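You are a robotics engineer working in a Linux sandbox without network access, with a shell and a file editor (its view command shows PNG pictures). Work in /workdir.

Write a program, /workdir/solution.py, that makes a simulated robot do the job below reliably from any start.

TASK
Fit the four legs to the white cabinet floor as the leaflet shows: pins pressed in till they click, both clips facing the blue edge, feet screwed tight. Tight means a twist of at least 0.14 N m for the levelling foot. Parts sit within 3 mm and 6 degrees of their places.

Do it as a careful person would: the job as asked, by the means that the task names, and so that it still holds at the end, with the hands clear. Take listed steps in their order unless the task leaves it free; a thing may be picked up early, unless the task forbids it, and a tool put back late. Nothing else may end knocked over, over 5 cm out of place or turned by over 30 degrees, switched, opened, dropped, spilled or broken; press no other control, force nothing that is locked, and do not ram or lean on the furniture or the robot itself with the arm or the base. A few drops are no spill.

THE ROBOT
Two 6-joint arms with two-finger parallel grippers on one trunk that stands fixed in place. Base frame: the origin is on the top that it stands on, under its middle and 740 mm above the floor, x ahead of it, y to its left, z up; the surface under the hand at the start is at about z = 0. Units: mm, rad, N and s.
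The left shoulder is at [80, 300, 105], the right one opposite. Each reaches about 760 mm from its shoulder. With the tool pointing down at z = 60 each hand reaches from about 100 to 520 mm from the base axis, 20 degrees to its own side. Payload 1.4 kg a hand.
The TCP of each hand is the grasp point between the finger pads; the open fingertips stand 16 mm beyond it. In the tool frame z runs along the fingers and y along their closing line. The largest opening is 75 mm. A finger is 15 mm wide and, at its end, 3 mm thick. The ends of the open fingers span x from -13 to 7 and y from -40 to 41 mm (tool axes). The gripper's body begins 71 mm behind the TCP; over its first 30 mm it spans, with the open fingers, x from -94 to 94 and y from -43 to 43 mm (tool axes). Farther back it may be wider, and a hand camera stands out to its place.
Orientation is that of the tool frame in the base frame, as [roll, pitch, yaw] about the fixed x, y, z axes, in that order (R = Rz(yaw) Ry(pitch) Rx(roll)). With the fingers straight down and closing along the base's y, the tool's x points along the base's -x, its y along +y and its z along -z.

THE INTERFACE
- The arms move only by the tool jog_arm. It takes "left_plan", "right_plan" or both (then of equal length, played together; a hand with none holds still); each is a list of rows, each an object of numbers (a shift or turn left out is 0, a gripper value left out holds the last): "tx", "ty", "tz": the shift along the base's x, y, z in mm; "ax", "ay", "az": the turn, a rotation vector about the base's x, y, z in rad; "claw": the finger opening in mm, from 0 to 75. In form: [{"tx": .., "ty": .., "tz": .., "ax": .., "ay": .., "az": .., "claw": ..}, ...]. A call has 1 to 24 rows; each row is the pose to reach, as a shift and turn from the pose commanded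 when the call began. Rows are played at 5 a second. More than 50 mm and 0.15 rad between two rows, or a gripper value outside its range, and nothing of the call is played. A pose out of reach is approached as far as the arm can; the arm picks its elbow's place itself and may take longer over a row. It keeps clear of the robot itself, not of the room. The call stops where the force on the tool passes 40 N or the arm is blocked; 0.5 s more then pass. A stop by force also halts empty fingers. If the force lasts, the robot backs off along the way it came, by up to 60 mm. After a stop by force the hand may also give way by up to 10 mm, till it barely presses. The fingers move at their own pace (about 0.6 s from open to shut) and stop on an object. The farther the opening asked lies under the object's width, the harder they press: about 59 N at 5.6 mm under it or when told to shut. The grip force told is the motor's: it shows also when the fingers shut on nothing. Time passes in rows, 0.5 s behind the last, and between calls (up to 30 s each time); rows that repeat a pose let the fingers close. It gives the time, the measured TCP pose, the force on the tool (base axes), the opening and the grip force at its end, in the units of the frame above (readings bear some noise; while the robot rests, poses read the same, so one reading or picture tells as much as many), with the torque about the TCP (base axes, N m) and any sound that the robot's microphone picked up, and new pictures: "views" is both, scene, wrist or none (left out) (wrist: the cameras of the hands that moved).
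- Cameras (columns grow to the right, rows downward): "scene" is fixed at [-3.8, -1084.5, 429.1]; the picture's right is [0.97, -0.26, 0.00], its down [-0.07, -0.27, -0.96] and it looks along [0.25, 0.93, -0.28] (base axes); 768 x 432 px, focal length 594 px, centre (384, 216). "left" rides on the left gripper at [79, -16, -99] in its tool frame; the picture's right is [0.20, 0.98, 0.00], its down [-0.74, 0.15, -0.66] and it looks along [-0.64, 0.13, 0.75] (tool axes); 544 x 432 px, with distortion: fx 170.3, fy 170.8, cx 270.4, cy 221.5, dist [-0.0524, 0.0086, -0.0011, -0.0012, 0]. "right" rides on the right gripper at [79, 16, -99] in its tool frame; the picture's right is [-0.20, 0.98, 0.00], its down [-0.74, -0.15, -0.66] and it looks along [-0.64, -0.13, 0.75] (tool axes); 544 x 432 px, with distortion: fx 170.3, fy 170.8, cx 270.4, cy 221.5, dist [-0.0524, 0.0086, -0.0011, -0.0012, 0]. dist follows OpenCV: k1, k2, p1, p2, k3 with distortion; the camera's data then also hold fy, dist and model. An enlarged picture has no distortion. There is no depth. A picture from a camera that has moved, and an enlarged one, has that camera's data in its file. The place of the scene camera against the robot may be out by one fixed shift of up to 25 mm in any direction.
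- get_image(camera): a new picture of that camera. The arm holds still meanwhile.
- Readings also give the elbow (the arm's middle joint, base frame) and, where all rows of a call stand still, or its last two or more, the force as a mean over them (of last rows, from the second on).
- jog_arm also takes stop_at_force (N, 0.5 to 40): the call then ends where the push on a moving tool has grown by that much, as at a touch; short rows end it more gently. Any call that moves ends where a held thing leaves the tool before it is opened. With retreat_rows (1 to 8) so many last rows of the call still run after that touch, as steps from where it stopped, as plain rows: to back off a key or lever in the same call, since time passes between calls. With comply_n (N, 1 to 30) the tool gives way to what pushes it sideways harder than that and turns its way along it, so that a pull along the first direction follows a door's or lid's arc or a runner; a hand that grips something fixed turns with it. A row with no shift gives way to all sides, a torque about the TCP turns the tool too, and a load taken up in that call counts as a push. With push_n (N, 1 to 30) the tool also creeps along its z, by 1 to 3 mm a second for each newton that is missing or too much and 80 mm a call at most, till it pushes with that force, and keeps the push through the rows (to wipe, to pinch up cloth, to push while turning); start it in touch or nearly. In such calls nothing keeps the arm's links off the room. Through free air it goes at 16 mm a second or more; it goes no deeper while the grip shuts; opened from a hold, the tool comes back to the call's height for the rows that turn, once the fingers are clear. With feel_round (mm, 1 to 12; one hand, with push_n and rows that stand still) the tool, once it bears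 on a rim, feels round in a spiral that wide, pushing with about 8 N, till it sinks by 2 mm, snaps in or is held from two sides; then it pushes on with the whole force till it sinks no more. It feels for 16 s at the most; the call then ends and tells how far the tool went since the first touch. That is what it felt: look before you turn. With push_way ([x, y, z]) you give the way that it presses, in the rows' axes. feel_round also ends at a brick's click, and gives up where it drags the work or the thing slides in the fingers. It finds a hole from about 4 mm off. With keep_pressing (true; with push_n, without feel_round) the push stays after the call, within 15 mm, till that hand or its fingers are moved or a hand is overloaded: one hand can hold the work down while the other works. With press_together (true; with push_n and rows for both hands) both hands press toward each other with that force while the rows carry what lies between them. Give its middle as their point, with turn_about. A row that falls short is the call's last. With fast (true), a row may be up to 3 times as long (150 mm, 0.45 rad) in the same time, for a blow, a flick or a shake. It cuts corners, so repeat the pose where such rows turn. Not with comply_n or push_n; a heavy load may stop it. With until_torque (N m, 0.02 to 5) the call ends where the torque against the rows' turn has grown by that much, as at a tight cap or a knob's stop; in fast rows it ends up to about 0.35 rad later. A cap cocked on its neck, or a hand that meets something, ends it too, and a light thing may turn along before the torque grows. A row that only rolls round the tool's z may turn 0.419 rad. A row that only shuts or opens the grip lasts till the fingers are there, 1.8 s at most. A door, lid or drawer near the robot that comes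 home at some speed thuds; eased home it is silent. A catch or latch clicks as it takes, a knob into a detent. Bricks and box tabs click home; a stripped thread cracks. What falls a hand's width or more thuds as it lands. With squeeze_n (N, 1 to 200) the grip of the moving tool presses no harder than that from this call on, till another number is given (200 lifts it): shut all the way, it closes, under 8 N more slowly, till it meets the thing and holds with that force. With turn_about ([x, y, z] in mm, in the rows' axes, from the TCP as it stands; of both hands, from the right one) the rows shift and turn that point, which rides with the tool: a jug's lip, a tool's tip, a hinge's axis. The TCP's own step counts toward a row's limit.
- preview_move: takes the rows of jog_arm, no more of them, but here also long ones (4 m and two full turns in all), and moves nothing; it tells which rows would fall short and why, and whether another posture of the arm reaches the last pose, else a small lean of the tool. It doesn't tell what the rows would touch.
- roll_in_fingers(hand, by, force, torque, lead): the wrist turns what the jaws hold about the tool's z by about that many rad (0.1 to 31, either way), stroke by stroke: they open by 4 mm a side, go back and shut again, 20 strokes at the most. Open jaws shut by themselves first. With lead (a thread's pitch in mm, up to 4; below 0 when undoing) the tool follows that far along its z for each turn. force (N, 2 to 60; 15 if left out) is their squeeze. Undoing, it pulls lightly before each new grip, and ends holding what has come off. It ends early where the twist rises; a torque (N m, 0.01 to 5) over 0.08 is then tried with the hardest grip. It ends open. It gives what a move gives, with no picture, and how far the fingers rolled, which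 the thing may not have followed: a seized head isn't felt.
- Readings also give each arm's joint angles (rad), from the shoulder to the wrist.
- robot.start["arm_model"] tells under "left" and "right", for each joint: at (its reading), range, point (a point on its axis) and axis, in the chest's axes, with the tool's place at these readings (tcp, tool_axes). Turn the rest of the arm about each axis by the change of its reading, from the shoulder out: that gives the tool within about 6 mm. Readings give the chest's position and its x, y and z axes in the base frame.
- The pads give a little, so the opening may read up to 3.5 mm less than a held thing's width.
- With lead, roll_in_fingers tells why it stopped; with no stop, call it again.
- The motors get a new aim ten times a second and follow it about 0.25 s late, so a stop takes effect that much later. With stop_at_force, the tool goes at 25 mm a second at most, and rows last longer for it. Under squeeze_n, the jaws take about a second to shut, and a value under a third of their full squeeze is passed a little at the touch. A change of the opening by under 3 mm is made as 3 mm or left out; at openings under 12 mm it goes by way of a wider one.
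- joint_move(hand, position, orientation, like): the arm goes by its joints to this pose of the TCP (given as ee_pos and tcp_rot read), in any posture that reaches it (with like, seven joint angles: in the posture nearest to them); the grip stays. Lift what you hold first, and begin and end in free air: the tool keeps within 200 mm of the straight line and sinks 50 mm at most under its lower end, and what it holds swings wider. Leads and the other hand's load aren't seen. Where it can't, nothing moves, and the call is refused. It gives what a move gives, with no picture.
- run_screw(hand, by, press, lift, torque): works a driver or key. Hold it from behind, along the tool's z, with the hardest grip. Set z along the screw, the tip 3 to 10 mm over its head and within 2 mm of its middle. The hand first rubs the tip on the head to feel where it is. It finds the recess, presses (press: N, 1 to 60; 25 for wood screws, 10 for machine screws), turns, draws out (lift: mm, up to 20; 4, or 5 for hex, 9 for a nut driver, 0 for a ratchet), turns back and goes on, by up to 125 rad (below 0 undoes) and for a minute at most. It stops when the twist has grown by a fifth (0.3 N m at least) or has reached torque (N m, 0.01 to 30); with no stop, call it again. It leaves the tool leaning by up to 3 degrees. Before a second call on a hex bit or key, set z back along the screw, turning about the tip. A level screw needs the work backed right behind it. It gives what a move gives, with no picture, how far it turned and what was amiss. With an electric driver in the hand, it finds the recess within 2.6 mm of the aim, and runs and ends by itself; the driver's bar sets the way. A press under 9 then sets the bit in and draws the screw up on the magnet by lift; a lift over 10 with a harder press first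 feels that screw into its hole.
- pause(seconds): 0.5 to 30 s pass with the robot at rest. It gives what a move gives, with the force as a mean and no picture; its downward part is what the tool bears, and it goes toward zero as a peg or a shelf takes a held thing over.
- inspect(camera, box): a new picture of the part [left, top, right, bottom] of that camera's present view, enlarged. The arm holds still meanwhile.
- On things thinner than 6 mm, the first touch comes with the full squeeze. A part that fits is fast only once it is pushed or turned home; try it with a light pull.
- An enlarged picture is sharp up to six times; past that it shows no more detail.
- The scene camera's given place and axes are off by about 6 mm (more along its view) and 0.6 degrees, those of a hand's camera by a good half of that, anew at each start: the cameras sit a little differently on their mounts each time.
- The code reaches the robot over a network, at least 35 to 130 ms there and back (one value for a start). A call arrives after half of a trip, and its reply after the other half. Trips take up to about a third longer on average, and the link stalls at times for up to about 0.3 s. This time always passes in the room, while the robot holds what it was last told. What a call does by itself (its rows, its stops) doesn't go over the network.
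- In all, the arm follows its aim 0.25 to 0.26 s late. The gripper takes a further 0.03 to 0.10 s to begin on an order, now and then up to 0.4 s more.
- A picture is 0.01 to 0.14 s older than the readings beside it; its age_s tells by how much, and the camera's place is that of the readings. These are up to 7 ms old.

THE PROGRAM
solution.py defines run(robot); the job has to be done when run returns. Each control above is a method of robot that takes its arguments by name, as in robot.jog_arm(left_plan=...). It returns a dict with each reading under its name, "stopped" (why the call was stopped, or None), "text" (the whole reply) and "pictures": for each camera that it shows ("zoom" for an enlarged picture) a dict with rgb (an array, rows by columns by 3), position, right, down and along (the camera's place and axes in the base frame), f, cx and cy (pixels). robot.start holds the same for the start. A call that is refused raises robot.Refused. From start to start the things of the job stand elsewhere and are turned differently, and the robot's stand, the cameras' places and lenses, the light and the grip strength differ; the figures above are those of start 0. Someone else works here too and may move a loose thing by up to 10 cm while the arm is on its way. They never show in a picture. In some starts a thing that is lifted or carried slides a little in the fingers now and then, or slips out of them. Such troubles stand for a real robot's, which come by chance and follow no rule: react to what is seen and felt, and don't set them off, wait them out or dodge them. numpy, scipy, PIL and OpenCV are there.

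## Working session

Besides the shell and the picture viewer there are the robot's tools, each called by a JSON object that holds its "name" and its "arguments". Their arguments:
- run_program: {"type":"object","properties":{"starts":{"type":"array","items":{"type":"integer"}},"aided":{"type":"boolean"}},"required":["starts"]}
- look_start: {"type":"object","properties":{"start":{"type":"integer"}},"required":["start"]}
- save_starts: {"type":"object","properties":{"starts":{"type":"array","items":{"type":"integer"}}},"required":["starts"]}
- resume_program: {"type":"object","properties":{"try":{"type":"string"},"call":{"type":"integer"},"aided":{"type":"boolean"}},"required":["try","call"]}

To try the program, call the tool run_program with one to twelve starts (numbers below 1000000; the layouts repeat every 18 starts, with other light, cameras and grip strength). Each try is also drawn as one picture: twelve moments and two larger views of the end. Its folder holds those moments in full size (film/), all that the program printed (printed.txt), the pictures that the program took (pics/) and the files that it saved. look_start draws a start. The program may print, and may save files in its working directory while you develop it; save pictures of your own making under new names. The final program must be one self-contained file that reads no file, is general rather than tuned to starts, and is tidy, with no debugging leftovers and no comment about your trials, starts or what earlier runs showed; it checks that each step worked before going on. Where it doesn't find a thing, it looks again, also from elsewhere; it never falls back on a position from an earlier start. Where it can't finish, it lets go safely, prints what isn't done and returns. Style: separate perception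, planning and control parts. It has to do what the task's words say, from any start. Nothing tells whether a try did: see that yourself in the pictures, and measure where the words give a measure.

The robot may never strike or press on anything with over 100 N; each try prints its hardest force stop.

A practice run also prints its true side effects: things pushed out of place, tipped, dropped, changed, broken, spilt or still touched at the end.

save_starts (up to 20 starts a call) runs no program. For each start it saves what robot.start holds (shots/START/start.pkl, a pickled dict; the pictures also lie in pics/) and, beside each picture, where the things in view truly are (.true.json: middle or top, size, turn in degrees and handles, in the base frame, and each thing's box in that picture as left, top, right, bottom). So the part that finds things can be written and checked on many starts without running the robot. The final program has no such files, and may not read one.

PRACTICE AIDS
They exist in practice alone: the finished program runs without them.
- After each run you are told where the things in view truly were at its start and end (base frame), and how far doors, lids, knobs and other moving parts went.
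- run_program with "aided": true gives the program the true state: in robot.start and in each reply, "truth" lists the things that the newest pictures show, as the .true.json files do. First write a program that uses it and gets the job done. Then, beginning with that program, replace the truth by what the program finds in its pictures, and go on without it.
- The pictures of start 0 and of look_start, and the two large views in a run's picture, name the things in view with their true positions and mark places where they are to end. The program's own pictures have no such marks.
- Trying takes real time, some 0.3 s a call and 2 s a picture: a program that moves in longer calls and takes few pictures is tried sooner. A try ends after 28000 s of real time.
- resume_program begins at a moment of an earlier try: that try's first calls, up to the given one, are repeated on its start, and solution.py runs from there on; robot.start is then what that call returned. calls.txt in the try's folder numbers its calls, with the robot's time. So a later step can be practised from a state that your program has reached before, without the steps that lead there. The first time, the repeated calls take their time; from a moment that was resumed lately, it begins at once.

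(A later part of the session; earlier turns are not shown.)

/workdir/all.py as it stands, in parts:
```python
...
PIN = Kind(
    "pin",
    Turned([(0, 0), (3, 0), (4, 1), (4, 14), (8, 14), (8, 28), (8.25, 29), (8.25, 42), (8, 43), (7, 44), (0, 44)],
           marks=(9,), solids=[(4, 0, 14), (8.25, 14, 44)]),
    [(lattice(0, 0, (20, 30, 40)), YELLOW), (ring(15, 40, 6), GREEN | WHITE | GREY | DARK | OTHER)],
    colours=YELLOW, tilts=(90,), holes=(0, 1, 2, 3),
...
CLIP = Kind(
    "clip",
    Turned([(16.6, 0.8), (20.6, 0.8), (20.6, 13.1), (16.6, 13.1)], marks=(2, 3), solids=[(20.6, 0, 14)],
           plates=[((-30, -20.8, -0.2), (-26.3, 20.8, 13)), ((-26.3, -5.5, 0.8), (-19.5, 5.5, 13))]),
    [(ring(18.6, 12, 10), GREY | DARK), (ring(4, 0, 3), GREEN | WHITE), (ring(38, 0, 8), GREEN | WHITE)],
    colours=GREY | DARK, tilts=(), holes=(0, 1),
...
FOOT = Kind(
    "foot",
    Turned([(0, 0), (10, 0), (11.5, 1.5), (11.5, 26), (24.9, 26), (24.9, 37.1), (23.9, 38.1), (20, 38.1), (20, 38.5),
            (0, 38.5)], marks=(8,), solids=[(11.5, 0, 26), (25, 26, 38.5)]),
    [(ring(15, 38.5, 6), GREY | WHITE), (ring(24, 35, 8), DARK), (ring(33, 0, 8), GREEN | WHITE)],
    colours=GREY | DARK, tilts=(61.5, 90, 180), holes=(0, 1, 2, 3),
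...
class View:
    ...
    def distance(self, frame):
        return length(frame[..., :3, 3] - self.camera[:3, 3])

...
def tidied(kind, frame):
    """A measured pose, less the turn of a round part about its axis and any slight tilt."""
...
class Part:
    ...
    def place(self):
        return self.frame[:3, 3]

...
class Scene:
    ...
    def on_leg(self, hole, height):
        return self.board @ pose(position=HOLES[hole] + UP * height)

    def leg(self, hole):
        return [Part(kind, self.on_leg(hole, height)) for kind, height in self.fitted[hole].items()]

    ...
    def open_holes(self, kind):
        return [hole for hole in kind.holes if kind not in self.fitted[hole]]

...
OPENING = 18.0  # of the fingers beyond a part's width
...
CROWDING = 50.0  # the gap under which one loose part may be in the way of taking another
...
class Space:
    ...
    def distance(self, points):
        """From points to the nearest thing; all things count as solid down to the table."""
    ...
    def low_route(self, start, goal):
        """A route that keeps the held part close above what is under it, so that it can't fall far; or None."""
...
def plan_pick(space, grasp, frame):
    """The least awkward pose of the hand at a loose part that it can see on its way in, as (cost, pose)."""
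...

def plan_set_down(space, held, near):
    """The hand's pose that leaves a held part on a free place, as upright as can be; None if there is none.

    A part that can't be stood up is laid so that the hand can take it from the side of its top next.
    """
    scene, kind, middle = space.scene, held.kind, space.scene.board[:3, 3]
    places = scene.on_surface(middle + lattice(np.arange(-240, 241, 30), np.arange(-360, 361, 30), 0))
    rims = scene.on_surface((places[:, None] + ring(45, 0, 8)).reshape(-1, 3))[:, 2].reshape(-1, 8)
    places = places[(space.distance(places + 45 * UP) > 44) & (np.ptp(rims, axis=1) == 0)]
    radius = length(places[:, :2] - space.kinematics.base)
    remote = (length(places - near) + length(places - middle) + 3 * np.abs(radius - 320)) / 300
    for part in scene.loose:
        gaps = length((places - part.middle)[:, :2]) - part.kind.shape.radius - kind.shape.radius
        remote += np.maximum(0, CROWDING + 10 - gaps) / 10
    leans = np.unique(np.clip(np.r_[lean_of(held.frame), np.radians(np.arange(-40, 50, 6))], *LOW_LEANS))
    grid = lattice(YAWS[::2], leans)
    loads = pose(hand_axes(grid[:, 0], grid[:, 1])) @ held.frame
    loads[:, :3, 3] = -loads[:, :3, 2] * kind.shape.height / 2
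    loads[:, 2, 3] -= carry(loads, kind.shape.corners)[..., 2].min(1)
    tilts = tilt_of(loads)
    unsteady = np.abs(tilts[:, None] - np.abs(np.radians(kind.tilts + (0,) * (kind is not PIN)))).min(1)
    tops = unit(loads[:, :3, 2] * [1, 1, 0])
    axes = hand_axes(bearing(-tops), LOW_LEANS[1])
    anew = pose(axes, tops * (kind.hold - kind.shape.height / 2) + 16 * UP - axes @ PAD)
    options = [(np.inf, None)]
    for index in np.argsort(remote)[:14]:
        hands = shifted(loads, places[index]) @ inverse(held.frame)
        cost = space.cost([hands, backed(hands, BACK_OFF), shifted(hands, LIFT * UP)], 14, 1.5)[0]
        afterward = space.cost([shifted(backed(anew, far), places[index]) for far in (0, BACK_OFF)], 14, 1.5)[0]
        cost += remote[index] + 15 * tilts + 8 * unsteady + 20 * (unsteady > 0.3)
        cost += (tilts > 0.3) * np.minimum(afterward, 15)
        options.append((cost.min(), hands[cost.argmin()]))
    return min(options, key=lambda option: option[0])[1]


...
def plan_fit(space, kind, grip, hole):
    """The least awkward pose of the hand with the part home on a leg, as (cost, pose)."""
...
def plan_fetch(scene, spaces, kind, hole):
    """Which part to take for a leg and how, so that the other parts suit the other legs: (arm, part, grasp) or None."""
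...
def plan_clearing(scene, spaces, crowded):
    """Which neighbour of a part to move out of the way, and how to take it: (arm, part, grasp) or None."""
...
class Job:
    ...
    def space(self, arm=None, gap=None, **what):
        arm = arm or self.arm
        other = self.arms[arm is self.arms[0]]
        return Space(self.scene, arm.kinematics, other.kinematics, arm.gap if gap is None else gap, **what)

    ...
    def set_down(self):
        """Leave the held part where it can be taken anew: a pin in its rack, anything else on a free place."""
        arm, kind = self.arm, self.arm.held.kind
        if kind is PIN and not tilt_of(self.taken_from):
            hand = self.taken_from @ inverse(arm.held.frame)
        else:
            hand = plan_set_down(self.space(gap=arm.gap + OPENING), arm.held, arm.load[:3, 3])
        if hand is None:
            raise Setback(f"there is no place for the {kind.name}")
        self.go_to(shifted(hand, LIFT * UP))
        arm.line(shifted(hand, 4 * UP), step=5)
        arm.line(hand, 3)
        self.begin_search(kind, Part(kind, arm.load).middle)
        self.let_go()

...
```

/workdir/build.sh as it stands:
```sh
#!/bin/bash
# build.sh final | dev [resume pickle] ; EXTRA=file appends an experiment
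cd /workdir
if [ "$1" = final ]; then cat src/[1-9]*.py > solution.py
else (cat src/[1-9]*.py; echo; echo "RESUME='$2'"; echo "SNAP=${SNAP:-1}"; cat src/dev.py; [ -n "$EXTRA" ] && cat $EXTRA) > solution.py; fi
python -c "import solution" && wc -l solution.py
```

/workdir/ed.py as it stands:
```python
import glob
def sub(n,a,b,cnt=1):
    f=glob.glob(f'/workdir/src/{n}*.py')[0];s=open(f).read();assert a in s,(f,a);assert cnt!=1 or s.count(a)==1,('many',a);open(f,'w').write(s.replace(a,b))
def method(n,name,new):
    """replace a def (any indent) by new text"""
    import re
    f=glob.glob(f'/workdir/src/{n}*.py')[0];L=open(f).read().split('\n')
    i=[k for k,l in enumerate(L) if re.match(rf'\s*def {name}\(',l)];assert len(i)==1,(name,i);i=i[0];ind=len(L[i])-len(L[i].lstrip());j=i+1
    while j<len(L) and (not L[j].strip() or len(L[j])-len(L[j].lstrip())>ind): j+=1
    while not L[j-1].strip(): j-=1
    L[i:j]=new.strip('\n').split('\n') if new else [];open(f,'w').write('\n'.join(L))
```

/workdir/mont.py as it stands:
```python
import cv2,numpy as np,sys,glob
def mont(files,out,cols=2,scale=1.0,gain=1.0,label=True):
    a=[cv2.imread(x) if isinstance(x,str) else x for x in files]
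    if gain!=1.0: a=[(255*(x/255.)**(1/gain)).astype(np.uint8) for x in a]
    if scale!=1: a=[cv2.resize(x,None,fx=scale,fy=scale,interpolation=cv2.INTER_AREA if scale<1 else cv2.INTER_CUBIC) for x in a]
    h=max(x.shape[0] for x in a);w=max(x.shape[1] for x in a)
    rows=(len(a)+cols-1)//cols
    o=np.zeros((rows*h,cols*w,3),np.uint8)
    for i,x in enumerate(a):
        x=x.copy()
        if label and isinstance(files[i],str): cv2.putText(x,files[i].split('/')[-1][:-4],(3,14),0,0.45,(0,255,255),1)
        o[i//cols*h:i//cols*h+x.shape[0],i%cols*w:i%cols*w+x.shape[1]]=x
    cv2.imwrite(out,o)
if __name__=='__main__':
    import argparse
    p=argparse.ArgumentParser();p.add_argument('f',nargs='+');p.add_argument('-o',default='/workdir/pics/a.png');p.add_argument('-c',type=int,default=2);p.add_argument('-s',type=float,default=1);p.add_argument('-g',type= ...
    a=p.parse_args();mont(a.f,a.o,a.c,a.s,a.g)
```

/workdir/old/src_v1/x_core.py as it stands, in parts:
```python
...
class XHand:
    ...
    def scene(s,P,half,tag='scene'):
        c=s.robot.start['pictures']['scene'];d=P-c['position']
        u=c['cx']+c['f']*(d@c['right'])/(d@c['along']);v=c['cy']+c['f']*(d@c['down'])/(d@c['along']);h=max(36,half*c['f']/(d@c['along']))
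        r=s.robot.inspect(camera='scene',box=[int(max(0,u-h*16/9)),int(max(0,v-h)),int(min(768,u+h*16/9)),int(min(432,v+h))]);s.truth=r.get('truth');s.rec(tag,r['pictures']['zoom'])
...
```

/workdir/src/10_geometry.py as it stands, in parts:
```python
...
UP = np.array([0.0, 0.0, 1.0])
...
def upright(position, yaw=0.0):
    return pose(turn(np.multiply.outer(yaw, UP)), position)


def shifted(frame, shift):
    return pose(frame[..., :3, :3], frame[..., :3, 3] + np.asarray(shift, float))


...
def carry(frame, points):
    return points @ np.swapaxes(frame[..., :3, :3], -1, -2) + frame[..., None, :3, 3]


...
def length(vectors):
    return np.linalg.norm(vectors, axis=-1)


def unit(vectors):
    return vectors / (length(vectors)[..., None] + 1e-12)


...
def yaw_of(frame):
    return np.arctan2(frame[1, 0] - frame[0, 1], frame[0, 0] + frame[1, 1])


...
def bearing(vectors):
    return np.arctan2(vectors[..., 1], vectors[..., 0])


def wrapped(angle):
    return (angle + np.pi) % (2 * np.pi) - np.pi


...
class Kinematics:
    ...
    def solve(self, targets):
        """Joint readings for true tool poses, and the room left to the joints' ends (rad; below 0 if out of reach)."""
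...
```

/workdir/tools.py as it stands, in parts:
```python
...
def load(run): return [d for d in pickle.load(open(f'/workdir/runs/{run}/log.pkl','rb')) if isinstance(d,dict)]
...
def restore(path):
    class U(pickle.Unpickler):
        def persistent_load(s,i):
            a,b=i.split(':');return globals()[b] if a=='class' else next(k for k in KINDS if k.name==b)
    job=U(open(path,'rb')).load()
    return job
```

```bash
cd /workdir; cat > t34.py <<'EOF'
"""Mover events on stored snapshots: is there a plan?"""
from tools import *
rng=np.random.default_rng(int(sys.argv[1]));files=sorted(glob.glob('/workdir/runs/03[02]_start*/job*.pkl'));T0=time.time();stat={}
while time.time()-T0<float(sys.argv[2]):
    f=files[rng.integers(len(files))];job=restore(f);sc=job.scene;act,kind,hole=job.steps[0]
    mine=[p for p in sc.loose if p.kind is kind]
    if act!='fit' or kind is PIN or not mine or (kind is not CLIP and rng.random()<.4): continue
    p=mine[rng.integers(len(mine))];sc.loose.remove(p)
    for _ in range(200):
        a=rng.uniform(0,2*np.pi);fr=shifted(p.frame,rng.uniform(40,100)*np.array([np.cos(a),np.sin(a),0]))
        if kind is CLIP: fr=fr@upright(np.zeros(3),rng.normal()*.2)
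        pts=carry(fr,kind.shape.corners)*[1,1,0]+10*UP
        if job.space().distance(pts).min()>3 and job.space().distance(fr[None,:3,3]*[1,1,0]+10*UP)[0]>9: break
    else: continue
    p=Part(kind,fr)
    for q,h in zip([q for q in sc.loose if q.kind is kind],[h for h in rng.permutation(sc.open_holes(kind))]):
        sc.loose.remove(q);sc.fitted[h][kind]=kind.seat
    hole=sc.open_holes(kind)[0];sc.loose.append(p)
    spaces={a:functools.partial(job.space,a) for a in job.ready};res=''
    for _ in range(4):
        r=plan_fetch(sc,spaces,kind,hole)
        if r:
            d=plan_fit(spaces[r[0]](r[2].gap,but_leg=hole),kind,r[2].grip,hole)[0]
            c=plan_pick(spaces[r[0]](r[2].gap,but=p),r[2],p.frame)[0]
            res+=('direct' if np.isfinite(d) else 'detour')+('-tight' if c>3 else '');break
        c=plan_clearing(sc,spaces,p)
        if c is None: res+='NONE';break
        sc.loose.remove(c[1]);res+='clear '
    stat[kind.name,res]=stat.get((kind.name,res),0)+1
    if 'NONE' in res or 'clear' in res or 'detour' in res: print(f[14:],kind.name,hole,p.place.round(),'r',length(p.place[:2]-sc.bases).round(),res,flush=True)
for k in sorted(stat): print(k,stat[k])
EOF
(python t34.py 1 520 > tmp/mc1.txt 2>&1 &) ; python t34.py 2 520 > tmp/mc2.txt 2>&1; sleep 8; cat tmp/mc1.txt tmp/mc2.txt
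```

```text
030_start373/job0151.pkl socket 0 [143. 296.   0.] r [ 83. 602.] NONE
030_start367/job0309.pkl clip 1 [ 262. -120.    0.] r [466. 271.] detour-tight
032_start404/job0352.pkl tube 0 [590. 539.   0.] r [581. 992.] NONE
030_start372/job0359.pkl clip 0 [ 243. -125.    0.] r [463. 253.] detour-tight
032_start396/job0112.pkl socket 2 [146. 323.   0.] r [ 89. 629.] NONE
032_start402/job0350.pkl clip 0 [296.   9.   0.] r [375. 389.] detour-tight
030_start372/job0337.pkl clip 0 [319.  19.   0.] r [382. 410.] detour-tight
030_start368/job0371.pkl clip 0 [193. -23.   0.] r [349. 307.] detour-tight
032_start397/job0338.pkl clip 1 [209. -54.   0.] r [384. 287.] detour-tight
030_start368/job0371.pkl clip 0 [282. -25.   0.] r [393. 353.] detour-tight
030_start367/job0309.pkl clip 0 [ 321. -115.    0.] r [490. 320.] detour-tight
030_start372/job0337.pkl clip 1 [304.  30.   0.] r [364. 410.] detour-tight
030_start362/job0362.pkl clip 0 [258. 255.   0.] r [203. 589.] clear detour-tight
030_start363/job0334.pkl clip 1 [298.  66.   0.] r [334. 436.] detour-tight
030_start371/job0341.pkl clip 1 [353.  -4.   0.] r [422. 416.] detour-tight
030_start376/job0347.pkl clip 0 [ 308. -306.    0.] r [655. 248.] detour-tight
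030_start375/job0386.pkl clip 0 [ 321. -101.    0.] r [479. 328.] clear direct-tight
030_start362/job0362.pkl clip 0 [262. 208.   0.] r [222. 547.] detour-tight
032_start400/job0329.pkl clip 1 [299.   0.   0.] r [383. 384.] detour-tight
032_start397/job0338.pkl clip 0 [254. -46.   0.] r [396. 320.] clear direct-tight
032_start402/job0329.pkl clip 1 [229. -20.   0.] r [361. 327.] detour-tight
030_start363/job0358.pkl clip 0 [232.   2.   0.] r [344. 347.] detour-tight
030_start365/job0370.pkl clip 1 [ 263. -290.    0.] r [624. 203.] detour-tight
032_start409/job0359.pkl clip 1 [ 307. -313.    0.] r [661. 247.] clear detour-tight
032_start397/job0362.pkl clip 0 [189. -66.   0.] r [388. 267.] detour-tight
030_start371/job0254.pkl tube 3 [613. 655.   0.] r [ 657. 1104.] NONE
030_start365/job0110.pkl socket 1 [133. 328.   0.] r [ 78. 632.] NONE
030_start373/job0357.pkl clip 1 [ 263. -284.    0.] r [618. 204.] detour-tight
030_start365/job0370.pkl clip 1 [ 373. -242.    0.] r [626. 319.] detour-tight
032_start397/job0362.pkl clip 0 [251. -55.   0.] r [403. 311.] clear direct-tight
032_start410/job0375.pkl clip 0 [ 246. -118.    0.] r [457. 260.] detour-tight
('clip', 'clear detour-tight') 2
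('clip', 'clear direct-tight') 3
('clip', 'detour-tight') 21
('clip', 'direct') 1
('clip', 'direct-tight') 114
('foot', 'direct') 147
('foot', 'direct-tight') 2
('socket', 'NONE') 3
('socket', 'direct') 158
('socket', 'direct-tight') 1
('tube', 'NONE') 2
('tube', 'direct') 158
032_start402/job0350.pkl clip 0 [306.  91.   0.] r [323. 462.] detour-tight
030_start371/job0275.pkl tube 1 [607. 551.   0.] r [ 602. 1012.] NONE
032_start405/job0185.pkl socket 1 [137. 302.   0.] r [ 77. 607.] NONE
030_start371/job0341.pkl clip 1 [351.  25.   0.] r [400. 436.] clear direct-tight
030_start365/job0394.pkl clip 0 [ 334. -313.    0.] r [671. 274.] detour-tight
030_start365/job0110.pkl socket 0 [136. 325.   0.] r [ 80. 629.] NONE
032_start405/job0411.pkl clip 1 [ 284. -198.    0.] r [546. 247.] detour-tight
032_start398/job0342.pkl clip 0 [272. 192.   0.] r [237. 536.] detour-tight
032_start396/job0367.pkl clip 1 [ 331. -307.    0.] r [664. 271.] detour-tight
030_start372/job0337.pkl clip 1 [ 231. -125.    0.] r [458. 245.] detour-tight
032_start409/job0359.pkl clip 1 [ 287. -280.    0.] r [623. 228.] detour-tight
032_start402/job0329.pkl clip 1 [307.  -5.   0.] r [393. 385.] clear detour-tight
032_start412/job0102.pkl socket 1 [137. 364.   0.] r [101. 668.] NONE
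030_start362/job0274.pkl tube 2 [547. 656.   0.] r [ 603. 1073.] NONE
030_start376/job0323.pkl clip 1 [ 338. -219.    0.] r [588. 289.] detour-tight
032_start412/job0366.pkl clip 0 [ 353. -208.    0.] r [586. 307.] detour-tight
032_start409/job0384.pkl clip 0 [ 296. -265.    0.] r [613. 239.] detour-tight
032_start400/job0353.pkl clip 0 [335.  11.   0.] r [399. 415.] clear direct-tight
032_start401/job0167.pkl socket 1 [145. 312.   0.] r [ 86. 618.] NONE
032_start402/job0329.pkl clip 1 [297.  -5.   0.] r [386. 378.] detour-tight
032_start401/job0191.pkl socket 0 [147. 306.   0.] r [ 87. 612.] NONE
030_start368/job0371.pkl clip 0 [292.  -4.   0.] r [382. 376.] detour-tight
030_start376/job0101.pkl socket 1 [152. 300.   0.] r [ 92. 607.] NONE
032_start401/job0191.pkl socket 1 [141. 352.   0.] r [ 96. 657.] NONE
030_start372/job0337.pkl clip 1 [305.  24.   0.] r [369. 406.] clear detour-tight
030_start369/job0214.pkl socket 0 [132. 341.   0.] r [ 83. 645.] NONE
032_start404/job0331.pkl tube 2 [644. 555.   0.] r [ 637. 1035.] NONE
030_start376/job0101.pkl socket 0 [147. 293.   0.] r [ 88. 600.] NONE
030_start368/job0340.pkl clip 1 [248. -16.   0.] r [368. 341.] detour-tight
032_start409/job0138.pkl socket 0 [149. 327.   0.] r [ 92. 633.] NONE
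030_start365/job0140.pkl socket 1 [142. 306.   0.] r [ 83. 612.] NONE
030_start365/job0110.pkl socket 1 [148. 307.   0.] r [ 88. 613.] NONE
030_start368/job0247.pkl tube 0 [573. 531.   0.] r [562. 976.] NONE
('clip', 'clear detour-tight') 2
('clip', 'clear direct-tight') 2
('clip', 'detour-tight') 13
('clip', 'direct') 2
('clip', 'direct-tight') 106
('foot', 'direct') 160
('foot', 'direct-tight') 1
('socket', 'NONE') 12
('socket', 'direct') 157
('socket', 'direct-tight') 3
('tube', 'NONE') 4
('tube', 'direct') 158
```

```bash
cd /workdir; cat > t35.py <<'EOF'
from tools import *
import re
rows=[]
for d in sorted(glob.glob('/workdir/runs/0[23]*_start*')):
    try: L=open(d+'/out.txt').read().split('\n')
    except: continue
    for i,l in enumerate(L):
        m=re.search(r'SETBACK a (\w+) is gone',l)
        if not m: continue
        k=m.group(1);b=next((x for x in L[i-3:i] if 'begin_search' in x),None)
        if not b: continue
        p0=np.array(re.search(r'\[([^\]]*)\]',b).group(1).split(),float)
        for x in L[i:i+200]:
            mm=re.search(rf'v\d+ {k} sup ([\d.]+) n (\d+) at \[([^\]]*)\]',x)
            if mm and float(mm.group(1))>.5 and int(mm.group(2))>50:
                p1=np.array(mm.group(3).split(),float);break
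        else: continue
        if length(p1-p0)>8: rows.append((d[14:],k,p0[:2].round(),p1[:2].round(),round(length((p1-p0)[:2])),round(np.degrees(bearing(p1-p0))),round(min(length(p1[:2]-[60,300]),length(p1[:2]-[60,-300])))))
for r in rows: print(*r)
EOF
python t35.py
```

```text
026_start115 socket [223. 499.] [202. 545.] 51 115 283
026_start117 socket [256. 450.] [285. 494.] 53 56 297
028_start199 clip [164. 120.] [138. 164.] 51 120 157
028_start199 clip [138. 172.] [323. 150.] 186 -7 303
028_start199 clip [330. 154.] [233. 152.] 98 -179 227
028_start199 clip [233. 152.] [ 127. -152.] 322 -109 163
028_start199 clip [213. 151.] [156. 151.] 57 180 177
028_start199 clip [155. 151.] [164. 131.] 22 -65 199
028_start201 tube [432. 678.] [367. 573.] 124 -122 411
028_start205 tube [435. 243.] [372. 250.] 64 174 316
028_start205 pin [298.  60.] [318.  59.] 20 -3 353
028_start205 clip [276. 100.] [253. 100.] 23 179 278
028_start209 tube [357. 573.] [368. 590.] 21 57 424
028_start209 clip [264. 215.] [298. 216.] 34 1 252
028_start209 clip [298. 216.] [346. 223.] 49 8 296
028_start210 socket [251. 539.] [147. 544.] 103 177 259
028_start210 socket [160. 449.] [130. 421.] 41 -137 140
028_start210 pin [262. 112.] [362. 160.] 111 26 333
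029_start306 foot [ 422. -129.] [ 363. -119.] 60 170 353
029_start310 clip [271. 177.] [265. 146.] 31 -101 256
029_start312 socket [ 92. 469.] [120. 521.] 59 62 229
029_start315 foot [352. -35.] [266. -31.] 86 177 339
030_start360 socket [207. 340.] [276. 273.] 96 -44 218
030_start362 socket [188. 704.] [214. 642.] 67 -67 375
030_start368 clip [274. 184.] [281. 113.] 71 -84 289
030_start371 socket [265. 577.] [168. 582.] 97 177 302
030_start372 socket [ 87. 451.] [ 67. 543.] 95 102 243
032_start396 socket [171. 249.] [204. 310.] 69 61 145
032_start397 socket [ 44. 468.] [127. 482.] 84 9 194
032_start398 socket [257. 626.] [196. 622.] 61 -176 349
032_start402 foot [421. 173.] [441. 113.] 63 -71 425
032_start404 clip [273. 184.] [291. 110.] 76 -76 299
032_start405 clip [ 275. -135.] [ 355. -168.] 86 -23 323
```

```bash
cd /workdir; cat m18.sh; (bash m18.sh > tmp/m18.txt 2>&1 &); cat > x5.py <<'EOF'

def enough(s,action,kind,hole): return kind is FOOT and hole==2
EOF
EXTRA=x5.py ./build.sh dev /workdir/runs/032_start405/job0450.pkl
```

```text
cd /workdir; (OMP_NUM_THREADS=1 timeout 560 python mock.py 0 1 2 3 4 5 6 7 8 > tmp/m1.txt 2>&1 & OMP_NUM_THREADS=1 timeout 560 python mock.py 9 10 11 12 13 14 15 16 17 > tmp/m2.txt 2>&1; wait); cat tmp/m1.txt tmp/m2.txt | grep -v "Not done" | sed 's/lacking \[0, 0, 0, 0, 0\]//; s/sweep//g; s/lean//g; s/l0 /. /g; s/\[l drag0\] /d/g' | uniq | cut -c1-220 | head -50
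2430 solution.py
```

{"name": "resume_program", "arguments": {"try": "032_start405", "call": 450, "aided": true}}

```text
start 405: the program ran to its end; ended at 988 s after 138 calls; force stops 0; side effects: none; picture: runs/033_start405/film.png
truly, at the start (base frame, mm): cabinet floor middle [316.0, 162.0, 9.0], turned -98.0 degrees; leg socket middle [150.0, 371.0, 18.0], turned -83.0 degrees; leg tube middle [372.0, 372.0, 40.0], turned -100.0 degrees; toe kick clip middle [265.0, -35.0, 7.0], turned -93.0 degrees; leg socket middle [156.0, 459.0, 18.0], turned -74.0 degrees; leg tube middle [366.0, 463.0, 40.0], turned -83.0 degrees; toe kick clip middle [260.0, -143.0, 7.0], turned -103.0 degrees; leg socket middle [290.0, 367.0, 18.0], turned -82.0 degrees; leg tube middle [452.0, 368.0, 40.0], turned -125.0 degrees; leg socket middle [247.0, 438.0, 18.0], turned -88.0 degrees; leg tube middle [445.0, 468.0, 40.0], turned -74.0 degrees; locking pin middle [195.0, -16.0, 27.0], turned -90.0 degrees; levelling foot middle [343.0, -44.0, 19.0], turned -97.0 degrees; locking pin middle [195.0, -62.0, 27.0], turned -90.0 degrees; levelling foot middle [346.0, -124.0, 19.0], turned -75.0 degrees; locking pin middle [195.0, -108.0, 27.0], turned -90.0 degrees
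truly, at the end (base frame, mm): cabinet floor middle [317.0, 162.0, 9.0], turned -98.0 degrees; toe kick clip middle [239.0, 259.0, 49.0], turned -95.0 degrees; leg socket middle [245.0, 258.0, 25.0], turned -51.0 degrees; leg tube middle [245.0, 258.0, 63.0], turned -68.0 degrees; leg socket middle [413.0, 234.0, 25.0], turned -33.0 degrees; leg tube middle [412.0, 234.0, 63.0], turned 147.0 degrees; leg socket middle [390.0, 66.0, 25.0], turned 163.0 degrees; leg tube middle [391.0, 66.0, 63.0], turned -112.0 degrees; levelling foot middle [343.0, -44.0, 19.0], turned -97.0 degrees; levelling foot middle [346.0, -124.0, 19.0], turned -75.0 degrees; levelling foot middle [412.0, 234.0, 98.0], turned -97.0 degrees; levelling foot middle [494.0, -126.0, 19.0], turned -99.0 degrees; knurled nut middle [210.0, -335.0, 12.0], turned -90.0 degrees; knurled nut middle [282.0, -335.0, 12.0], turned -90.0 degrees; red pipe middle [205.0, -263.0, 41.0], turned -90.0 degrees; blue pipe middle [255.0, -263.0, 41.0], turned -90.0 degrees
Stopped: enough
Not done: fit the foot of leg 3, fit the foot of leg 2, fit the foot of leg 1, straighten the clip of leg 1, straighten the clip of leg 2
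```

```bash
cd /workdir; grep -v "^ *~" runs/033_start405/out.txt | cut -c1-190 | head -60; cat tmp/m18.txt
```

```text
/workdir/runs/033_start405 Tue Dec 29 23:41:17 2026 9971
carry_out fit clip 0 [c450 t0 r0]
 fetch clip 0 [c450 t0 r0]
  pick right clip@[ 354.8 -168.6    0.2] lean0q90 [c450 t0 r2]
   look_down_on [ 354.8 -168.6    0. ] [ 0.5  0.3  1.9  0.9  1.6 -0.9] [c451 t744 r6]
    v000 wide [ 356.1 -171.4  124.7]y100
   check_surroundings view [c454 t751 r13]
   v001 clip sup 0.73 n 175 at [ 355.3 -169.1   -0.4] y-12 d [ 0.5 -0.5 -0.6 -0.1 -0.2 -0. ] 0.1s clip:[339, -177] z[0, 14] t0 y-102
   v002 plate sup 0.88 n 54 at [ 355.5 -169.1   -0.2] y-12 d [ 0.1  0.   0.2 -0.1 -1.4 -0.3] 0.4s 
   fingers 0 -> 48.9 55.8N  
 put_on 0 [c460 t760 r23]
  enter 0 [c460 t760 r23]
   set_down  [c460 t760 r23]
    low_route None 0.2s
    begin_search clip [118.   49.    6.1] [c464 t772 r50]
     discard_views  [c464 t772 r50]
    let_go  [c464 t772 r50]
     fingers 64 -> 63.9 0.1N  
   SETBACK the clip can't be brought to its place as it is held
 recover the clip can't be brought to its place as it is held clip [c467 t776 r55]
  v003 wide [121.   54.   53.7]y-20
  TRUTH socket[221,90,25]t0y-120 tube[221,90,63]t0y132 clip[239,259,49]t0y-95 socket[245,258,25]t0y-51 tube[245,258,63]t0y-68 clip[109,45,7]t0y159 socket[414,234,25]t0y-31 tube[414,233,63]t0
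 fetch clip 0 [c468 t776 r56]
  take_stock  [c468 t776 r56]
   visit [118.  49.   0.] [c468 t776 r56]
    look_down_on [118.  49.   0.] [c468 t776 r56]
     v004 wide [117.3  48.9 127.2]y-20
   proposals clip 128,52 192,108 212,256 376,256 152,-8 92,68 188,48 264,48 96,28 128,92 44,32 296,32 0.2s
   examine clip [128.  52.   0.] [c470 t778 r59]
    v005 clip sup 0.76 n 185 at [116.2  48.4  -0. ] y0 d [-5.8 -1.6 -0.   0.1  0.3  0. ] 0.3s clip:[109, 45] z[0, 14] t0 y159
    v006 plate sup 0.55 n 35 at [116.   48.3  -0.1] y-111 d [-0.2 -0.2 -0.1  0.1 -0.  -1.3] 0.4s 
    v007 clip sup 0.77 n 187 at [116.3  48.3  -0.4] y-110 d [ 0.1 -0.1 -0.4 -0.   0.3  0. ] 0.1s clip:[109, 45] z[0, 14] t0 y159
    v008 plate sup 0.52 n 33 at [116.2  48.4  -0.4] y-110 d [-0.   0.1 -0.  -0.1  0.1  0. ] 0.3s 
  pick left clip@[116.2  48.3   0.2] lean38q-20 [c472 t778 r65]
   look_down_on [116.2  48.3   0. ] [ 1.1 -0.2  2.5  0.6  0.9 -1. ] [c473 t787 r74]
    v009 wide [152.2  76.9 122.8]y-140
   check_surroundings view [c476 t796 r83]
   v010 clip sup 0.45 n 102 at [115.5  48.8   0.3] y-110 d [-0.7  0.4  0.1  0.1  0.1 -0. ] 0.1s clip:[109, 45] z[0, 14] t0 y159
   v011 plate sup 0.51 n 36 at [115.5  48.8   0.3] y-111 d [-0.   0.   0.   0.2 -0.1 -1.4] 0.3s 
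   fingers 0 -> 39.9 56.9N  
 put_on 0 [c485 t807 r104]
  enter 0 [c485 t807 r104]
   low_route [21, 53, 89, 118, 116] 0.5s
   line_up 0 [c486 t812 r113]
    v012 clip sup 0.65 n 129 at [243.2  92.9 113.5] y-7 d [-1.7  0.6  1.1 -0.  -0.   0.7] 0.2s clip:[229, 83] z[112, 127] t0 y-98
    v013 tube sup 0.81 n 132 at [232.7  99.6  23.2]  d [ 2.3  0.9  0.2 -0.1 -0.6  0. ] 0.2s tube:[221, 90] z[23, 103] t0 y132
    -> [231.9  99.8   0.2]y-8
   -> [231.9  99.8   0.2]y-8
  slide_home [231.9  99.8   0.2]y-8 41.50 [c490 t817 r131]
  let_go  [c492 t821 r154]
   fingers 55 -> 54.9 0.0N  
 see_on_leg clip 0 [c495 t825 r167]
  v014 clip sup 0.44 n 45 at [233.   98.9  42.1] y-8 d [2.6 0.2 0.6 0.2 0.1 0. ] 0.1s clip:[218, 91] z[42, 56] t0 y-94
  look_down_on [230.5  98.8 103. ] [c496 t825 r168]
   v015 wide [227.8 106.9 158.3]y-80
  v016 clip sup 0.57 n 73 at [232.4  99.7  42.3] y-8 d [1.9 0.9 0.8 1.  1.2 0. ] 0.2s clip:[218, 91] z[42, 56] t0 y-94
  v017 plate sup 0.91 n 65 at [232.7  99.7  42.4] y-4 d [ 0.3  0.   0.1 -0.2 -0.2  4.2] 0.3s 
  -> [232.7  99.2  41.2]y-4
carry_out fit foot 3 [c499 t829 r174]
 fetch foot 3 [c499 t829 r174]
0:  . . . . l10 r0 . r0 . l20 . . l10q-20 r0 l20 [l 170 10] r20 [r 120 20] r20 [l 180 0] r10 [r 180 0] [r drag0] [r drag0] ddAll four legs are fitted.
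calls 641 sim 1073 cpu 50
1:  . . . . . . . . . l20 . . . . . [l 180 0] l10 [l 180 0] l10 [l 130 0] l10 [l 130 0] ddddAll four legs are fitted.
calls 638 sim 1048 cpu 40
2:  . . . . . . . . l30 . . l20 . . l10 [l 150 10] l10 [l 180 0] . [l 180 0] l10 [l 160 0] ddddAll four legs are fitted.
calls 616 sim 1009 cpu 42
3:  . . . . . . . . l10 l38 . l10 . . l10 [l 150 10] l10 [l 180 10] . [l 180 0] l10 [l 180 0] ddddAll four legs are fitted.
calls 619 sim 1017 cpu 39
4:  . . . . . . . . l20 l10 . l20 . . l10 [l 180 10] l10 [l 180 0] . [l 180 0] l10 [l 170 0] ddddAll four legs are fitted.
calls 613 sim 993 cpu 43
5:  . . . . l10 r0 . r0 . l20 . . l-6q180 r0 l20 [l 180 0] r20 [r 140 20] r20 [l 180 0] r10 [r 180 0] [r drag0] [r drag0] ddAll four legs are fitted.
calls 629 sim 1070 cpu 55
6:  . . . . . . . . l20 l10 . . . . l10 [l 170 10] l10 [l 180 10] . [l 180 0] l10 [l 180 0] ddddAll four legs are fitted.
calls 615 sim 1005 cpu 40
7:  . . . . . . . . . l20 . . . . l10 [l 180 10] l10 [l 170 10] l10 [l 180 0] . [l 180 0] ddddAll four legs are fitted.
calls 612 sim 1003 cpu 41
8:  . . . . . . . . l20 l38 . l10 . . l10 [l 160 10] l10 [l 180 10] . [l 180 0] l10 [l 180 0] ddddAll four legs are fitted.
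calls 612 sim 996 cpu 44
9:  . . . . . l10 . . . l10 . . l10 . l20 [l 170 10] l20 [l 110 10] l10 [l 180 0] r20 [l 180 0] ddddAll four legs are fitted.
calls 638 sim 1047 cpu 53
10:  . . . . . . . . l20 l10 . l10 . . l10 [l 170 10] l10 [l 180 10] . [l 180 0] l10 [l 180 0] ddddAll four legs are fitted.
calls 613 sim 996 cpu 39
11:  . . . . . . . . l20 l30 l20 . . . l10 [l 170 10] l10 [l 180 10] . [l 180 0] l10 [l 180 0] ddddAll four legs are fitted.
calls 616 sim 1007 cpu 41
12:  . . . . . . . . l10 l30 . . l0q20 . l20 [l 180 0] l10 [l 180 10] l20 [l 150 0] l10 [l 180 0] ddddAll four legs are fitted.
calls 614 sim 1003 cpu 42
13:  . . . . l10 r0 . r0 . l20 . . l0q20 r0 l30 [l 170 10] r20 [r 100 10] r20 [l 180 0] r10 [r 180 0] [r drag0] [r drag0] ddAll four legs are fitted.
calls 651 sim 1083 cpu 55
14:  . . . . . . . . . l20 . . . . l20 [l 180 0] l10 [l 180 10] l10 [l 180 0] l10 [l 180 0] ddddAll four legs are fitted.
calls 616 sim 1010 cpu 38
15:  . . . . . . . . . l20 . . . . l10 [l 180 10] l20 [l 180 10] l10 [l 180 0] l10 [l 180 0] ddddAll four legs are fitted.
calls 617 sim 1019 cpu 40
16:  . . . . l10 r0 . r0 . l20 . l10 l10q-20 r0 l30 [l 180 10] r20 [r 120 20] r20 [l 180 0] r10 [r 180 0] [r drag0] [r drag0] ddAll four legs are fitted.
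calls 642 sim 1073 cpu 57
17:  . . . . . . . . l10 . . . . . l30 [l 180 0] l10 [l 180 0] l10 [l 180 0] l10 [l 160 0] ddddAll four legs are fitted.
calls 613 sim 1005 cpu 42
```

```bash
cd /workdir; cat > t36.py <<'EOF'
"""Clip detours on stored snapshots: where is it set down, and what follows?"""
from tools import *
import os
CASES='tmp/detours.pkl'
def build(f,fr):
    job=restore(f);sc=job.scene;others=[p for p in sc.loose if p.kind is CLIP]
    sc.loose=[p for p in sc.loose if p.kind is not CLIP];return job,sc
if not os.path.exists(CASES):
    rng=np.random.default_rng(5);files=sorted(glob.glob('/workdir/runs/03[02]_start*/job*.pkl'));files=[f for f in files if restore(f).steps[0][:2]==('fit',CLIP)];out=[];T0=time.time()
    while time.time()-T0<400:
        f=files[rng.integers(len(files))];job=restore(f);sc=job.scene;mine=[p for p in sc.loose if p.kind is CLIP]
        if not mine: continue
        p=mine[rng.integers(len(mine))];sc.loose=[q for q in sc.loose if q.kind is not CLIP]
        a=rng.uniform(0,2*np.pi);fr=shifted(p.frame,rng.uniform(50,100)*np.array([np.cos(a),np.sin(a),0]));pts=carry(fr,CLIP.shape.corners)*[1,1,0]+10*UP
        if job.space().distance(pts).min()<3 or min(length((q.place-fr[:3,3])[:2]) for q in sc.loose)>75: continue
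        hole=int(rng.integers(2));sc.fitted[hole].pop(CLIP,None);sc.fitted[1-hole][CLIP]=CLIP.seat;p=Part(CLIP,fr);sc.loose.append(p)
        spaces={a:functools.partial(job.space,a) for a in job.ready};r=plan_fetch(sc,spaces,CLIP,hole)
        if r is None or np.isinf(plan_fit(spaces[r[0]](r[2].gap,but_leg=hole),CLIP,r[2].grip,hole)[0]): out.append((f,fr,hole))
    pickle.dump(out,open(CASES,'wb'));print(len(out));sys.exit()
for f,fr,hole in pickle.load(open(CASES,'rb'))[int(sys.argv[1])::2][:16]:
    job,sc=build(f,fr);sc.fitted[hole].pop(CLIP,None);sc.fitted[1-hole][CLIP]=CLIP.seat;p=Part(CLIP,fr);sc.loose.append(p)
    spaces={a:functools.partial(job.space,a) for a in job.ready};print(f[18:26],hole,p.place[:2].round(),end=' ')
    for _ in range(5):
        r=plan_fetch(sc,spaces,CLIP,hole);clearing=r is None
        if clearing: r=plan_clearing(sc,spaces,p)
        if r is None: print('NONE',end='');break
        a,part,g=r;print(f'{part.kind.name[0]}:{a.side[0]}{np.degrees(g.lean):.0f}q{np.degrees(g.twist):.0f}o{g.opening:.0f}',end=' ')
        if not clearing and np.isfinite(plan_fit(spaces[a](g.gap,but_leg=hole),CLIP,g.grip,hole)[0]): print('OK',end='');break
        h0=plan_pick(spaces[a](g.gap,but=part),g,part.frame)[1]
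        sc.loose.remove(part);held=Part(part.kind,g.grip);h=plan_set_down(spaces[a](g.width+OPENING),held,part.place)
        if h is None: print('NOPLACE',end='');break
        new=Part(part.kind,tidied(part.kind,h@held.frame));q=a.kinematics.solve(np.array([shifted(h0,22*UP),shifted(h,22*UP)]))[0]
        low=spaces[a](g.width,held=held).low_route(*q);sc.loose.append(new)
        print(f'-> {new.place[:2].round()} y{np.degrees(yaw_of(new.frame)):.0f} d{length(new.place-part.place):.0f}','' if low is not None else 'HIGH',end=' ')
        if not clearing: p=new
    print(flush=True)
EOF
python t36.py
```

```text
62
```

```bash
cd /workdir; (python t36.py 0 > tmp/d0.txt 2>&1 &); python t36.py 1 > tmp/d1.txt 2>&1; sleep 20; cat tmp/d0.txt tmp/d1.txt
```

```text
start365 1 [ 371. -247.] c:r0q20o9 -> [265. -22.] y40 d250  c:l0q270o18 OK
start397 1 [258.  77.] c:l0q270o9 -> [342. 298.] y90 d237  c:l10q0o18 OK
start372 1 [343. -82.] f:l0q0o18 -> [364. 253.] y0 d285  c:l20q-20o18 OK
start398 0 [268. 200.] c:l30q0o9 -> [334. 450.] y20 d259  c:l10q20o18 OK
start402 1 [328.  -7.] f:l0q0o18 -> [373. 361.] y0 d315  c:l20q270o9 -> [283.  61.] y50 d82  c:l0q0o18 OK
start410 1 [ 296. -101.] c:l20q270o9 -> [363. 261.] y90 d369  c:l0q270o18 OK
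start412 1 [ 319. -302.] f:r0q0o18 -> [140.   7.] y0 d358  c:r0q90o9 -> [ 320. -263.] y-70 d39  c:l38q0o18 OK
start409 1 [ 321. -300.] c:r0q90o9 -> [285. -31.] y-30 d272  c:l0q270o18 OK
start397 1 [288.  53.] c:l0q270o9 -> [342. 298.] y90 d251  c:l10q0o18 OK
start368 1 [338. -17.] f:l0q0o18 -> [368. 365.] y0 d318  c:l30q270o9 -> [278.  65.] y50 d101  c:l0q0o18 OK
start410 1 [314.  -2.] c:l10q270o9 -> [363. 261.] y90 d268  c:l0q270o18 OK
start368 1 [354.  -4.] f:l0q0o18 -> [368. 365.] y0 d318  c:l38q-20o9 OK
start410 0 [ 310. -119.] f:l10q0o18 -> [363. 261.] y0 d320  NONE
start372 1 [298.  18.] c:l20q270o18 -> [364. 253.] y90 d245  c:l0q270o18 OK
start363 1 [326.  79.] c:l0q270o9 -> [370. 376.] y110 d300  c:l0q20o18 OK
start405 1 [ 433. -115.] c:r0q90o9 -> [116.  21.] y-130 d345 HIGH c:r0q90o9 -> [116.  21.] y-130 d0  c:r0q90o9 -> [116.  21.] y-130 d0  c:r0q90o9 -> [116.  21.] y-130 d0  c:r0q90o9 -> [116.  21.] y-130 d0  
start405 1 [ 451. -159.] c:r0q20o9 -> [116.  51.] y-40 d395 HIGH c:l0q0o18 OK
start372 1 [321. -92.] c:l20q0o9 -> [364. 253.] y0 d348  c:l0q-20o18 OK
start360 0 [ 307. -292.] f:r0q0o18 -> [305. -23.] y0 d236  c:r10q90o18 OK
start365 1 [ 295. -213.] c:r-6q270o9 -> [265. -22.] y170 d195 HIGH c:l0q90o9 -> [235.  38.] y-130 d67  c:l10q0o18 OK
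start372 0 [324. -79.] f:l0q0o18 -> [364. 253.] y0 d285  c:l0q20o18 OK
start365 1 [ 390. -249.] c:r0q20o18 -> [265. -22.] y40 d260  c:l0q270o18 OK
start400 1 [322. 117.] c:l0q270o18 -> [380. 357.] y110 d248  c:l20q0o18 OK
start409 1 [ 296. -286.] c:r20q0o9 -> [285. -31.] y20 d256  c:l0q270o18 OK
start365 0 [ 296. -223.] c:r0q270o9 -> [265. -22.] y170 d205 HIGH c:l0q90o9 -> [235.  38.] y-130 d67  c:r0q90o18 OK
start397 1 [272.  65.] c:l0q270o9 -> [342. 298.] y90 d244  c:l10q0o18 OK
start398 0 [266. 256.] f:l0q0o18 -> [364. 420.] y0 d189  c:l0q270o18 -> [304. 510.] y170 d257  c:l0q270o9 -> [304. 510.] y170 d0  c:l0q270o9 -> [304. 510.] y170 d0  c:l0q270o9 -> [304. 510.] y170 d0  
start373 1 [ 341. -294.] c:r0q90o9 -> [285. -31.] y-30 d270  c:l0q270o18 OK
start375 1 [337.  -9.] c:l20q270o9 -> [380. 267.] y90 d280  c:l10q-20o18 OK
start373 1 [ 303. -283.] f:r0q0o18 -> [285. -31.] y0 d221  c:l46q270o18 OK
start412 1 [ 385. -202.] c:r0q270o9 -> [320. -23.] y-170 d191 HIGH c:l20q20o18 OK
start363 1 [307.  69.] c:l10q270o9 -> [370. 376.] y110 d313  c:l0q20o18 OK
```

```bash
cd /workdir; cat > p17.py <<'EOF'
from ed import *
sub('50','''        remote += np.maximum(0, CROWDING + 10 - gaps) / 10''','''        remote += np.maximum(0, CROWDING - gaps) / 15''')
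sub('50','''    tops = unit(loads[:, :3, 2] * [1, 1, 0])''','''    askew = np.abs(wrapped(bearing(loads[:, :3, 0]) - yaw_of(scene.board))) * (kind is CLIP)
    tops = unit(loads[:, :3, 2] * [1, 1, 0])''')
sub('50','''        cost += remote[index] + 15 * tilts + 8 * unsteady + 20 * (unsteady > 0.3)''','''        cost += remote[index] + 15 * tilts + 8 * unsteady + 20 * (unsteady > 0.3) + 3 * askew''')
sub('50','''    A part that can't be stood up is laid so that the hand can take it from the side of its top next.
''','''    A clip is laid about as it will sit on its leg. A part that can't be stood up is laid so that the hand can take it
    from the side of its top next.
''')
sub('50','''np.argsort(remote)[:14]''','''np.argsort(remote)[:24]''')
EOF
python p17.py; (python t36.py 0 > tmp/d0.txt 2>&1 &); python t36.py 1 > tmp/d1.txt 2>&1; sleep 25; cat tmp/d0.txt tmp/d1.txt
```

```text
start365 1 [ 371. -247.] c:r0q20o9 -> [235.  38.] y0 d317  c:l0q0o18 OK
start397 1 [258.  77.] c:l0q270o9 -> [222.  58.] y-10 d41  c:l0q0o18 OK
start372 1 [343. -82.] f:l0q0o18 -> [364. 253.] y0 d285  c:l20q-20o18 OK
start398 0 [268. 200.] c:l30q0o9 -> [364. 420.] y0 d240  c:l0q0o18 OK
start402 1 [328.  -7.] f:l0q0o18 -> [373. 361.] y0 d315  c:l20q270o9 -> [283.  61.] y10 d82  c:l0q0o18 OK
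start410 1 [ 296. -101.] c:l20q270o9 -> [363. 261.] y-10 d369  c:l0q0o18 OK
start412 1 [ 319. -302.] f:r0q0o18 -> [140.   7.] y0 d358  c:r0q90o9 -> [ 350. -263.] y10 d50  c:l46q270o18 OK
start409 1 [ 321. -300.] c:r0q90o9 -> [285. -31.] y-10 d272  c:l0q270o18 OK
start397 1 [288.  53.] c:l0q270o9 -> [222.  58.] y-10 d66  c:l0q0o18 OK
start368 1 [338. -17.] f:l0q0o18 -> [278.  65.] y0 d71  c:l30q270o9 -> [368. 365.] y10 d383  c:l0q0o18 OK
start410 1 [314.  -2.] c:l10q270o9 -> [363. 261.] y-10 d268  c:l0q0o18 OK
start368 1 [354.  -4.] f:l0q0o18 -> [278.  65.] y0 d71  c:l38q-20o9 OK
start410 0 [ 310. -119.] f:l10q0o18 -> [363. 261.] y0 d320  NONE
start372 1 [298.  18.] c:l20q270o18 -> [334. 253.] y-10 d239  c:l-6q20o18 OK
start363 1 [326.  79.] c:l0q270o9 -> [280. 106.] y10 d53  c:l0q0o18 OK
start405 1 [ 433. -115.] c:r0q90o9 -> [ 416. -189.] y-10 d75  c:r0q90o9 -> [ 416. -189.] y-10 d0  c:r0q90o9 -> [ 416. -189.] y-10 d0  c:r0q90o9 -> [ 416. -189.] y-10 d0  c:r0q90o9 -> [ 416. -189.] y-10 d0  
start405 1 [ 451. -159.] c:r0q20o9 -> [116.  81.] y-20 d412 HIGH c:l0q-20o18 OK
start372 1 [321. -92.] c:l20q0o9 -> [364. 253.] y0 d348  c:l0q-20o18 OK
start360 0 [ 307. -292.] f:r0q0o18 -> [ 395. -233.] y0 d50  c:r10q90o18 OK
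start365 1 [ 295. -213.] c:r-6q270o9 -> [265. -22.] y30 d195  c:l0q270o18 OK
start372 0 [324. -79.] f:l0q0o18 -> [364. 253.] y0 d285  c:l0q20o18 OK
start365 1 [ 390. -249.] c:r0q20o18 -> [235.  38.] y0 d327  c:l0q0o18 OK
start400 1 [322. 117.] c:l0q270o18 -> [320. 387.] y10 d271  c:l0q-20o18 OK
start409 1 [ 296. -286.] c:r20q0o9 -> [285.  -1.] y0 d285  c:l0q270o18 OK
start365 0 [ 296. -223.] c:r0q270o9 -> [265. -22.] y30 d205  c:r38q90o18 OK
start397 1 [272.  65.] c:l0q270o9 -> [222.  58.] y-10 d50  c:l0q0o18 OK
start398 0 [266. 256.] f:l0q0o18 -> [364. 420.] y0 d189  c:l0q270o18 -> [304. 330.] y-10 d85  c:l10q20o18 OK
start373 1 [ 341. -294.] c:r0q90o9 -> [285. -31.] y-10 d270  c:l0q270o18 OK
start375 1 [337.  -9.] c:l20q270o9 -> [380. 267.] y-10 d280  c:l0q0o18 OK
start373 1 [ 303. -283.] f:r0q0o18 -> [285. -31.] y0 d221  c:l46q270o18 OK
start412 1 [ 385. -202.] c:r0q270o9 -> [320. -23.] y30 d191  c:l0q270o18 OK
start363 1 [307.  69.] c:l10q270o9 -> [370. 376.] y10 d313  c:l0q0o18 OK
```

```bash
cd /workdir; cat > p18.py <<'EOF'
from ed import *
sub('50','''def plan_set_down(space, held, near):
    """The hand's pose that leaves a held part on a free place, as upright as can be; None if there is none.
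''','''def plan_set_down(space, held, near, hole):
    """The hand's pose that leaves a held part upright if it can, on a free place handy for a leg; or None.
''')
sub('50','''    for part in scene.loose:
        gaps = length((places - part.middle)''','''    taker = scene.bases[length(scene.bases - scene.on_leg(hole, 0)[:2, 3]).argmin()]
    remote += np.maximum(0, length(places[:, :2] - taker) - 430) / 30
    for part in scene.loose:
        gaps = length((places - part.middle)''')
sub('70','''            hand = plan_set_down(self.space(gap=arm.gap + OPENING), arm.held, arm.load[:3, 3])''','''            _, _, hole = self.steps[0]
            hand = plan_set_down(self.space(gap=arm.gap + OPENING), arm.held, arm.load[:3, 3], hole)''')
EOF
python p18.py; sed -i 's/held,part.place)$/held,part.place,hole)/; s/\[int(sys.argv\[1\])::2\]\[:16\]/[int(sys.argv[1])::2]/' t36.py; grep -n "plan_set_down" t36.py | cut -c1-200; (python t36.py 0 > tmp/d0.txt 2>&1 &); python t36.py 1 > tmp/d1.txt 2>&1; sleep 30; cat tmp/d0.txt tmp/d1.txt | awk '{n=gsub(/->/,"->"); if (n>2 || $NF!="OK" || /HIGH/) print}' | cut -c1-220; cat tmp/d0.txt tmp/d1.txt | grep -c OK
```

```text
30:        sc.loose.remove(part);held=Part(part.kind,g.grip);h=plan_set_down(spaces[a](g.width+OPENING),held,part.place,hole)
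start410 0 [ 310. -119.] f:l10q0o18 -> [363. 261.] y0 d320  NONE
start376 1 [ 379. -209.] c:r0q90o9 -> [320. -23.] y10 d195 HIGH c:l20q20o18 OK
start405 1 [ 405. -162.] c:r0q20o9 -> [116.  81.] y-20 d377 HIGH c:l0q-20o18 OK
start405 1 [ 417. -111.] c:r0q20o9 -> [116.  81.] y-20 d357 HIGH c:l0q-20o18 OK
start405 1 [ 451. -159.] c:r0q20o9 -> [116.  81.] y-20 d412 HIGH c:l0q-20o18 OK
start375 1 [ 351. -115.] f:l0q0o18 -> [380. 267.] y0 d332  NONE
60
```

```bash
cd /workdir; cat > x5.py <<'EOF'

def enough(s,action,kind,hole): return kind is FOOT and hole==2
_pf=plan_fetch;_n=[0]
def plan_fetch(*a):
    _n[0]+=1
    return None if _n[0]==1 else _pf(*a)
EOF
awk 'length>120{print FILENAME": "FNR}' src/[1-9]*.py; EXTRA=x5.py ./build.sh dev /workdir/runs/032_start405/job0450.pkl
```

```text
2439 solution.py
```

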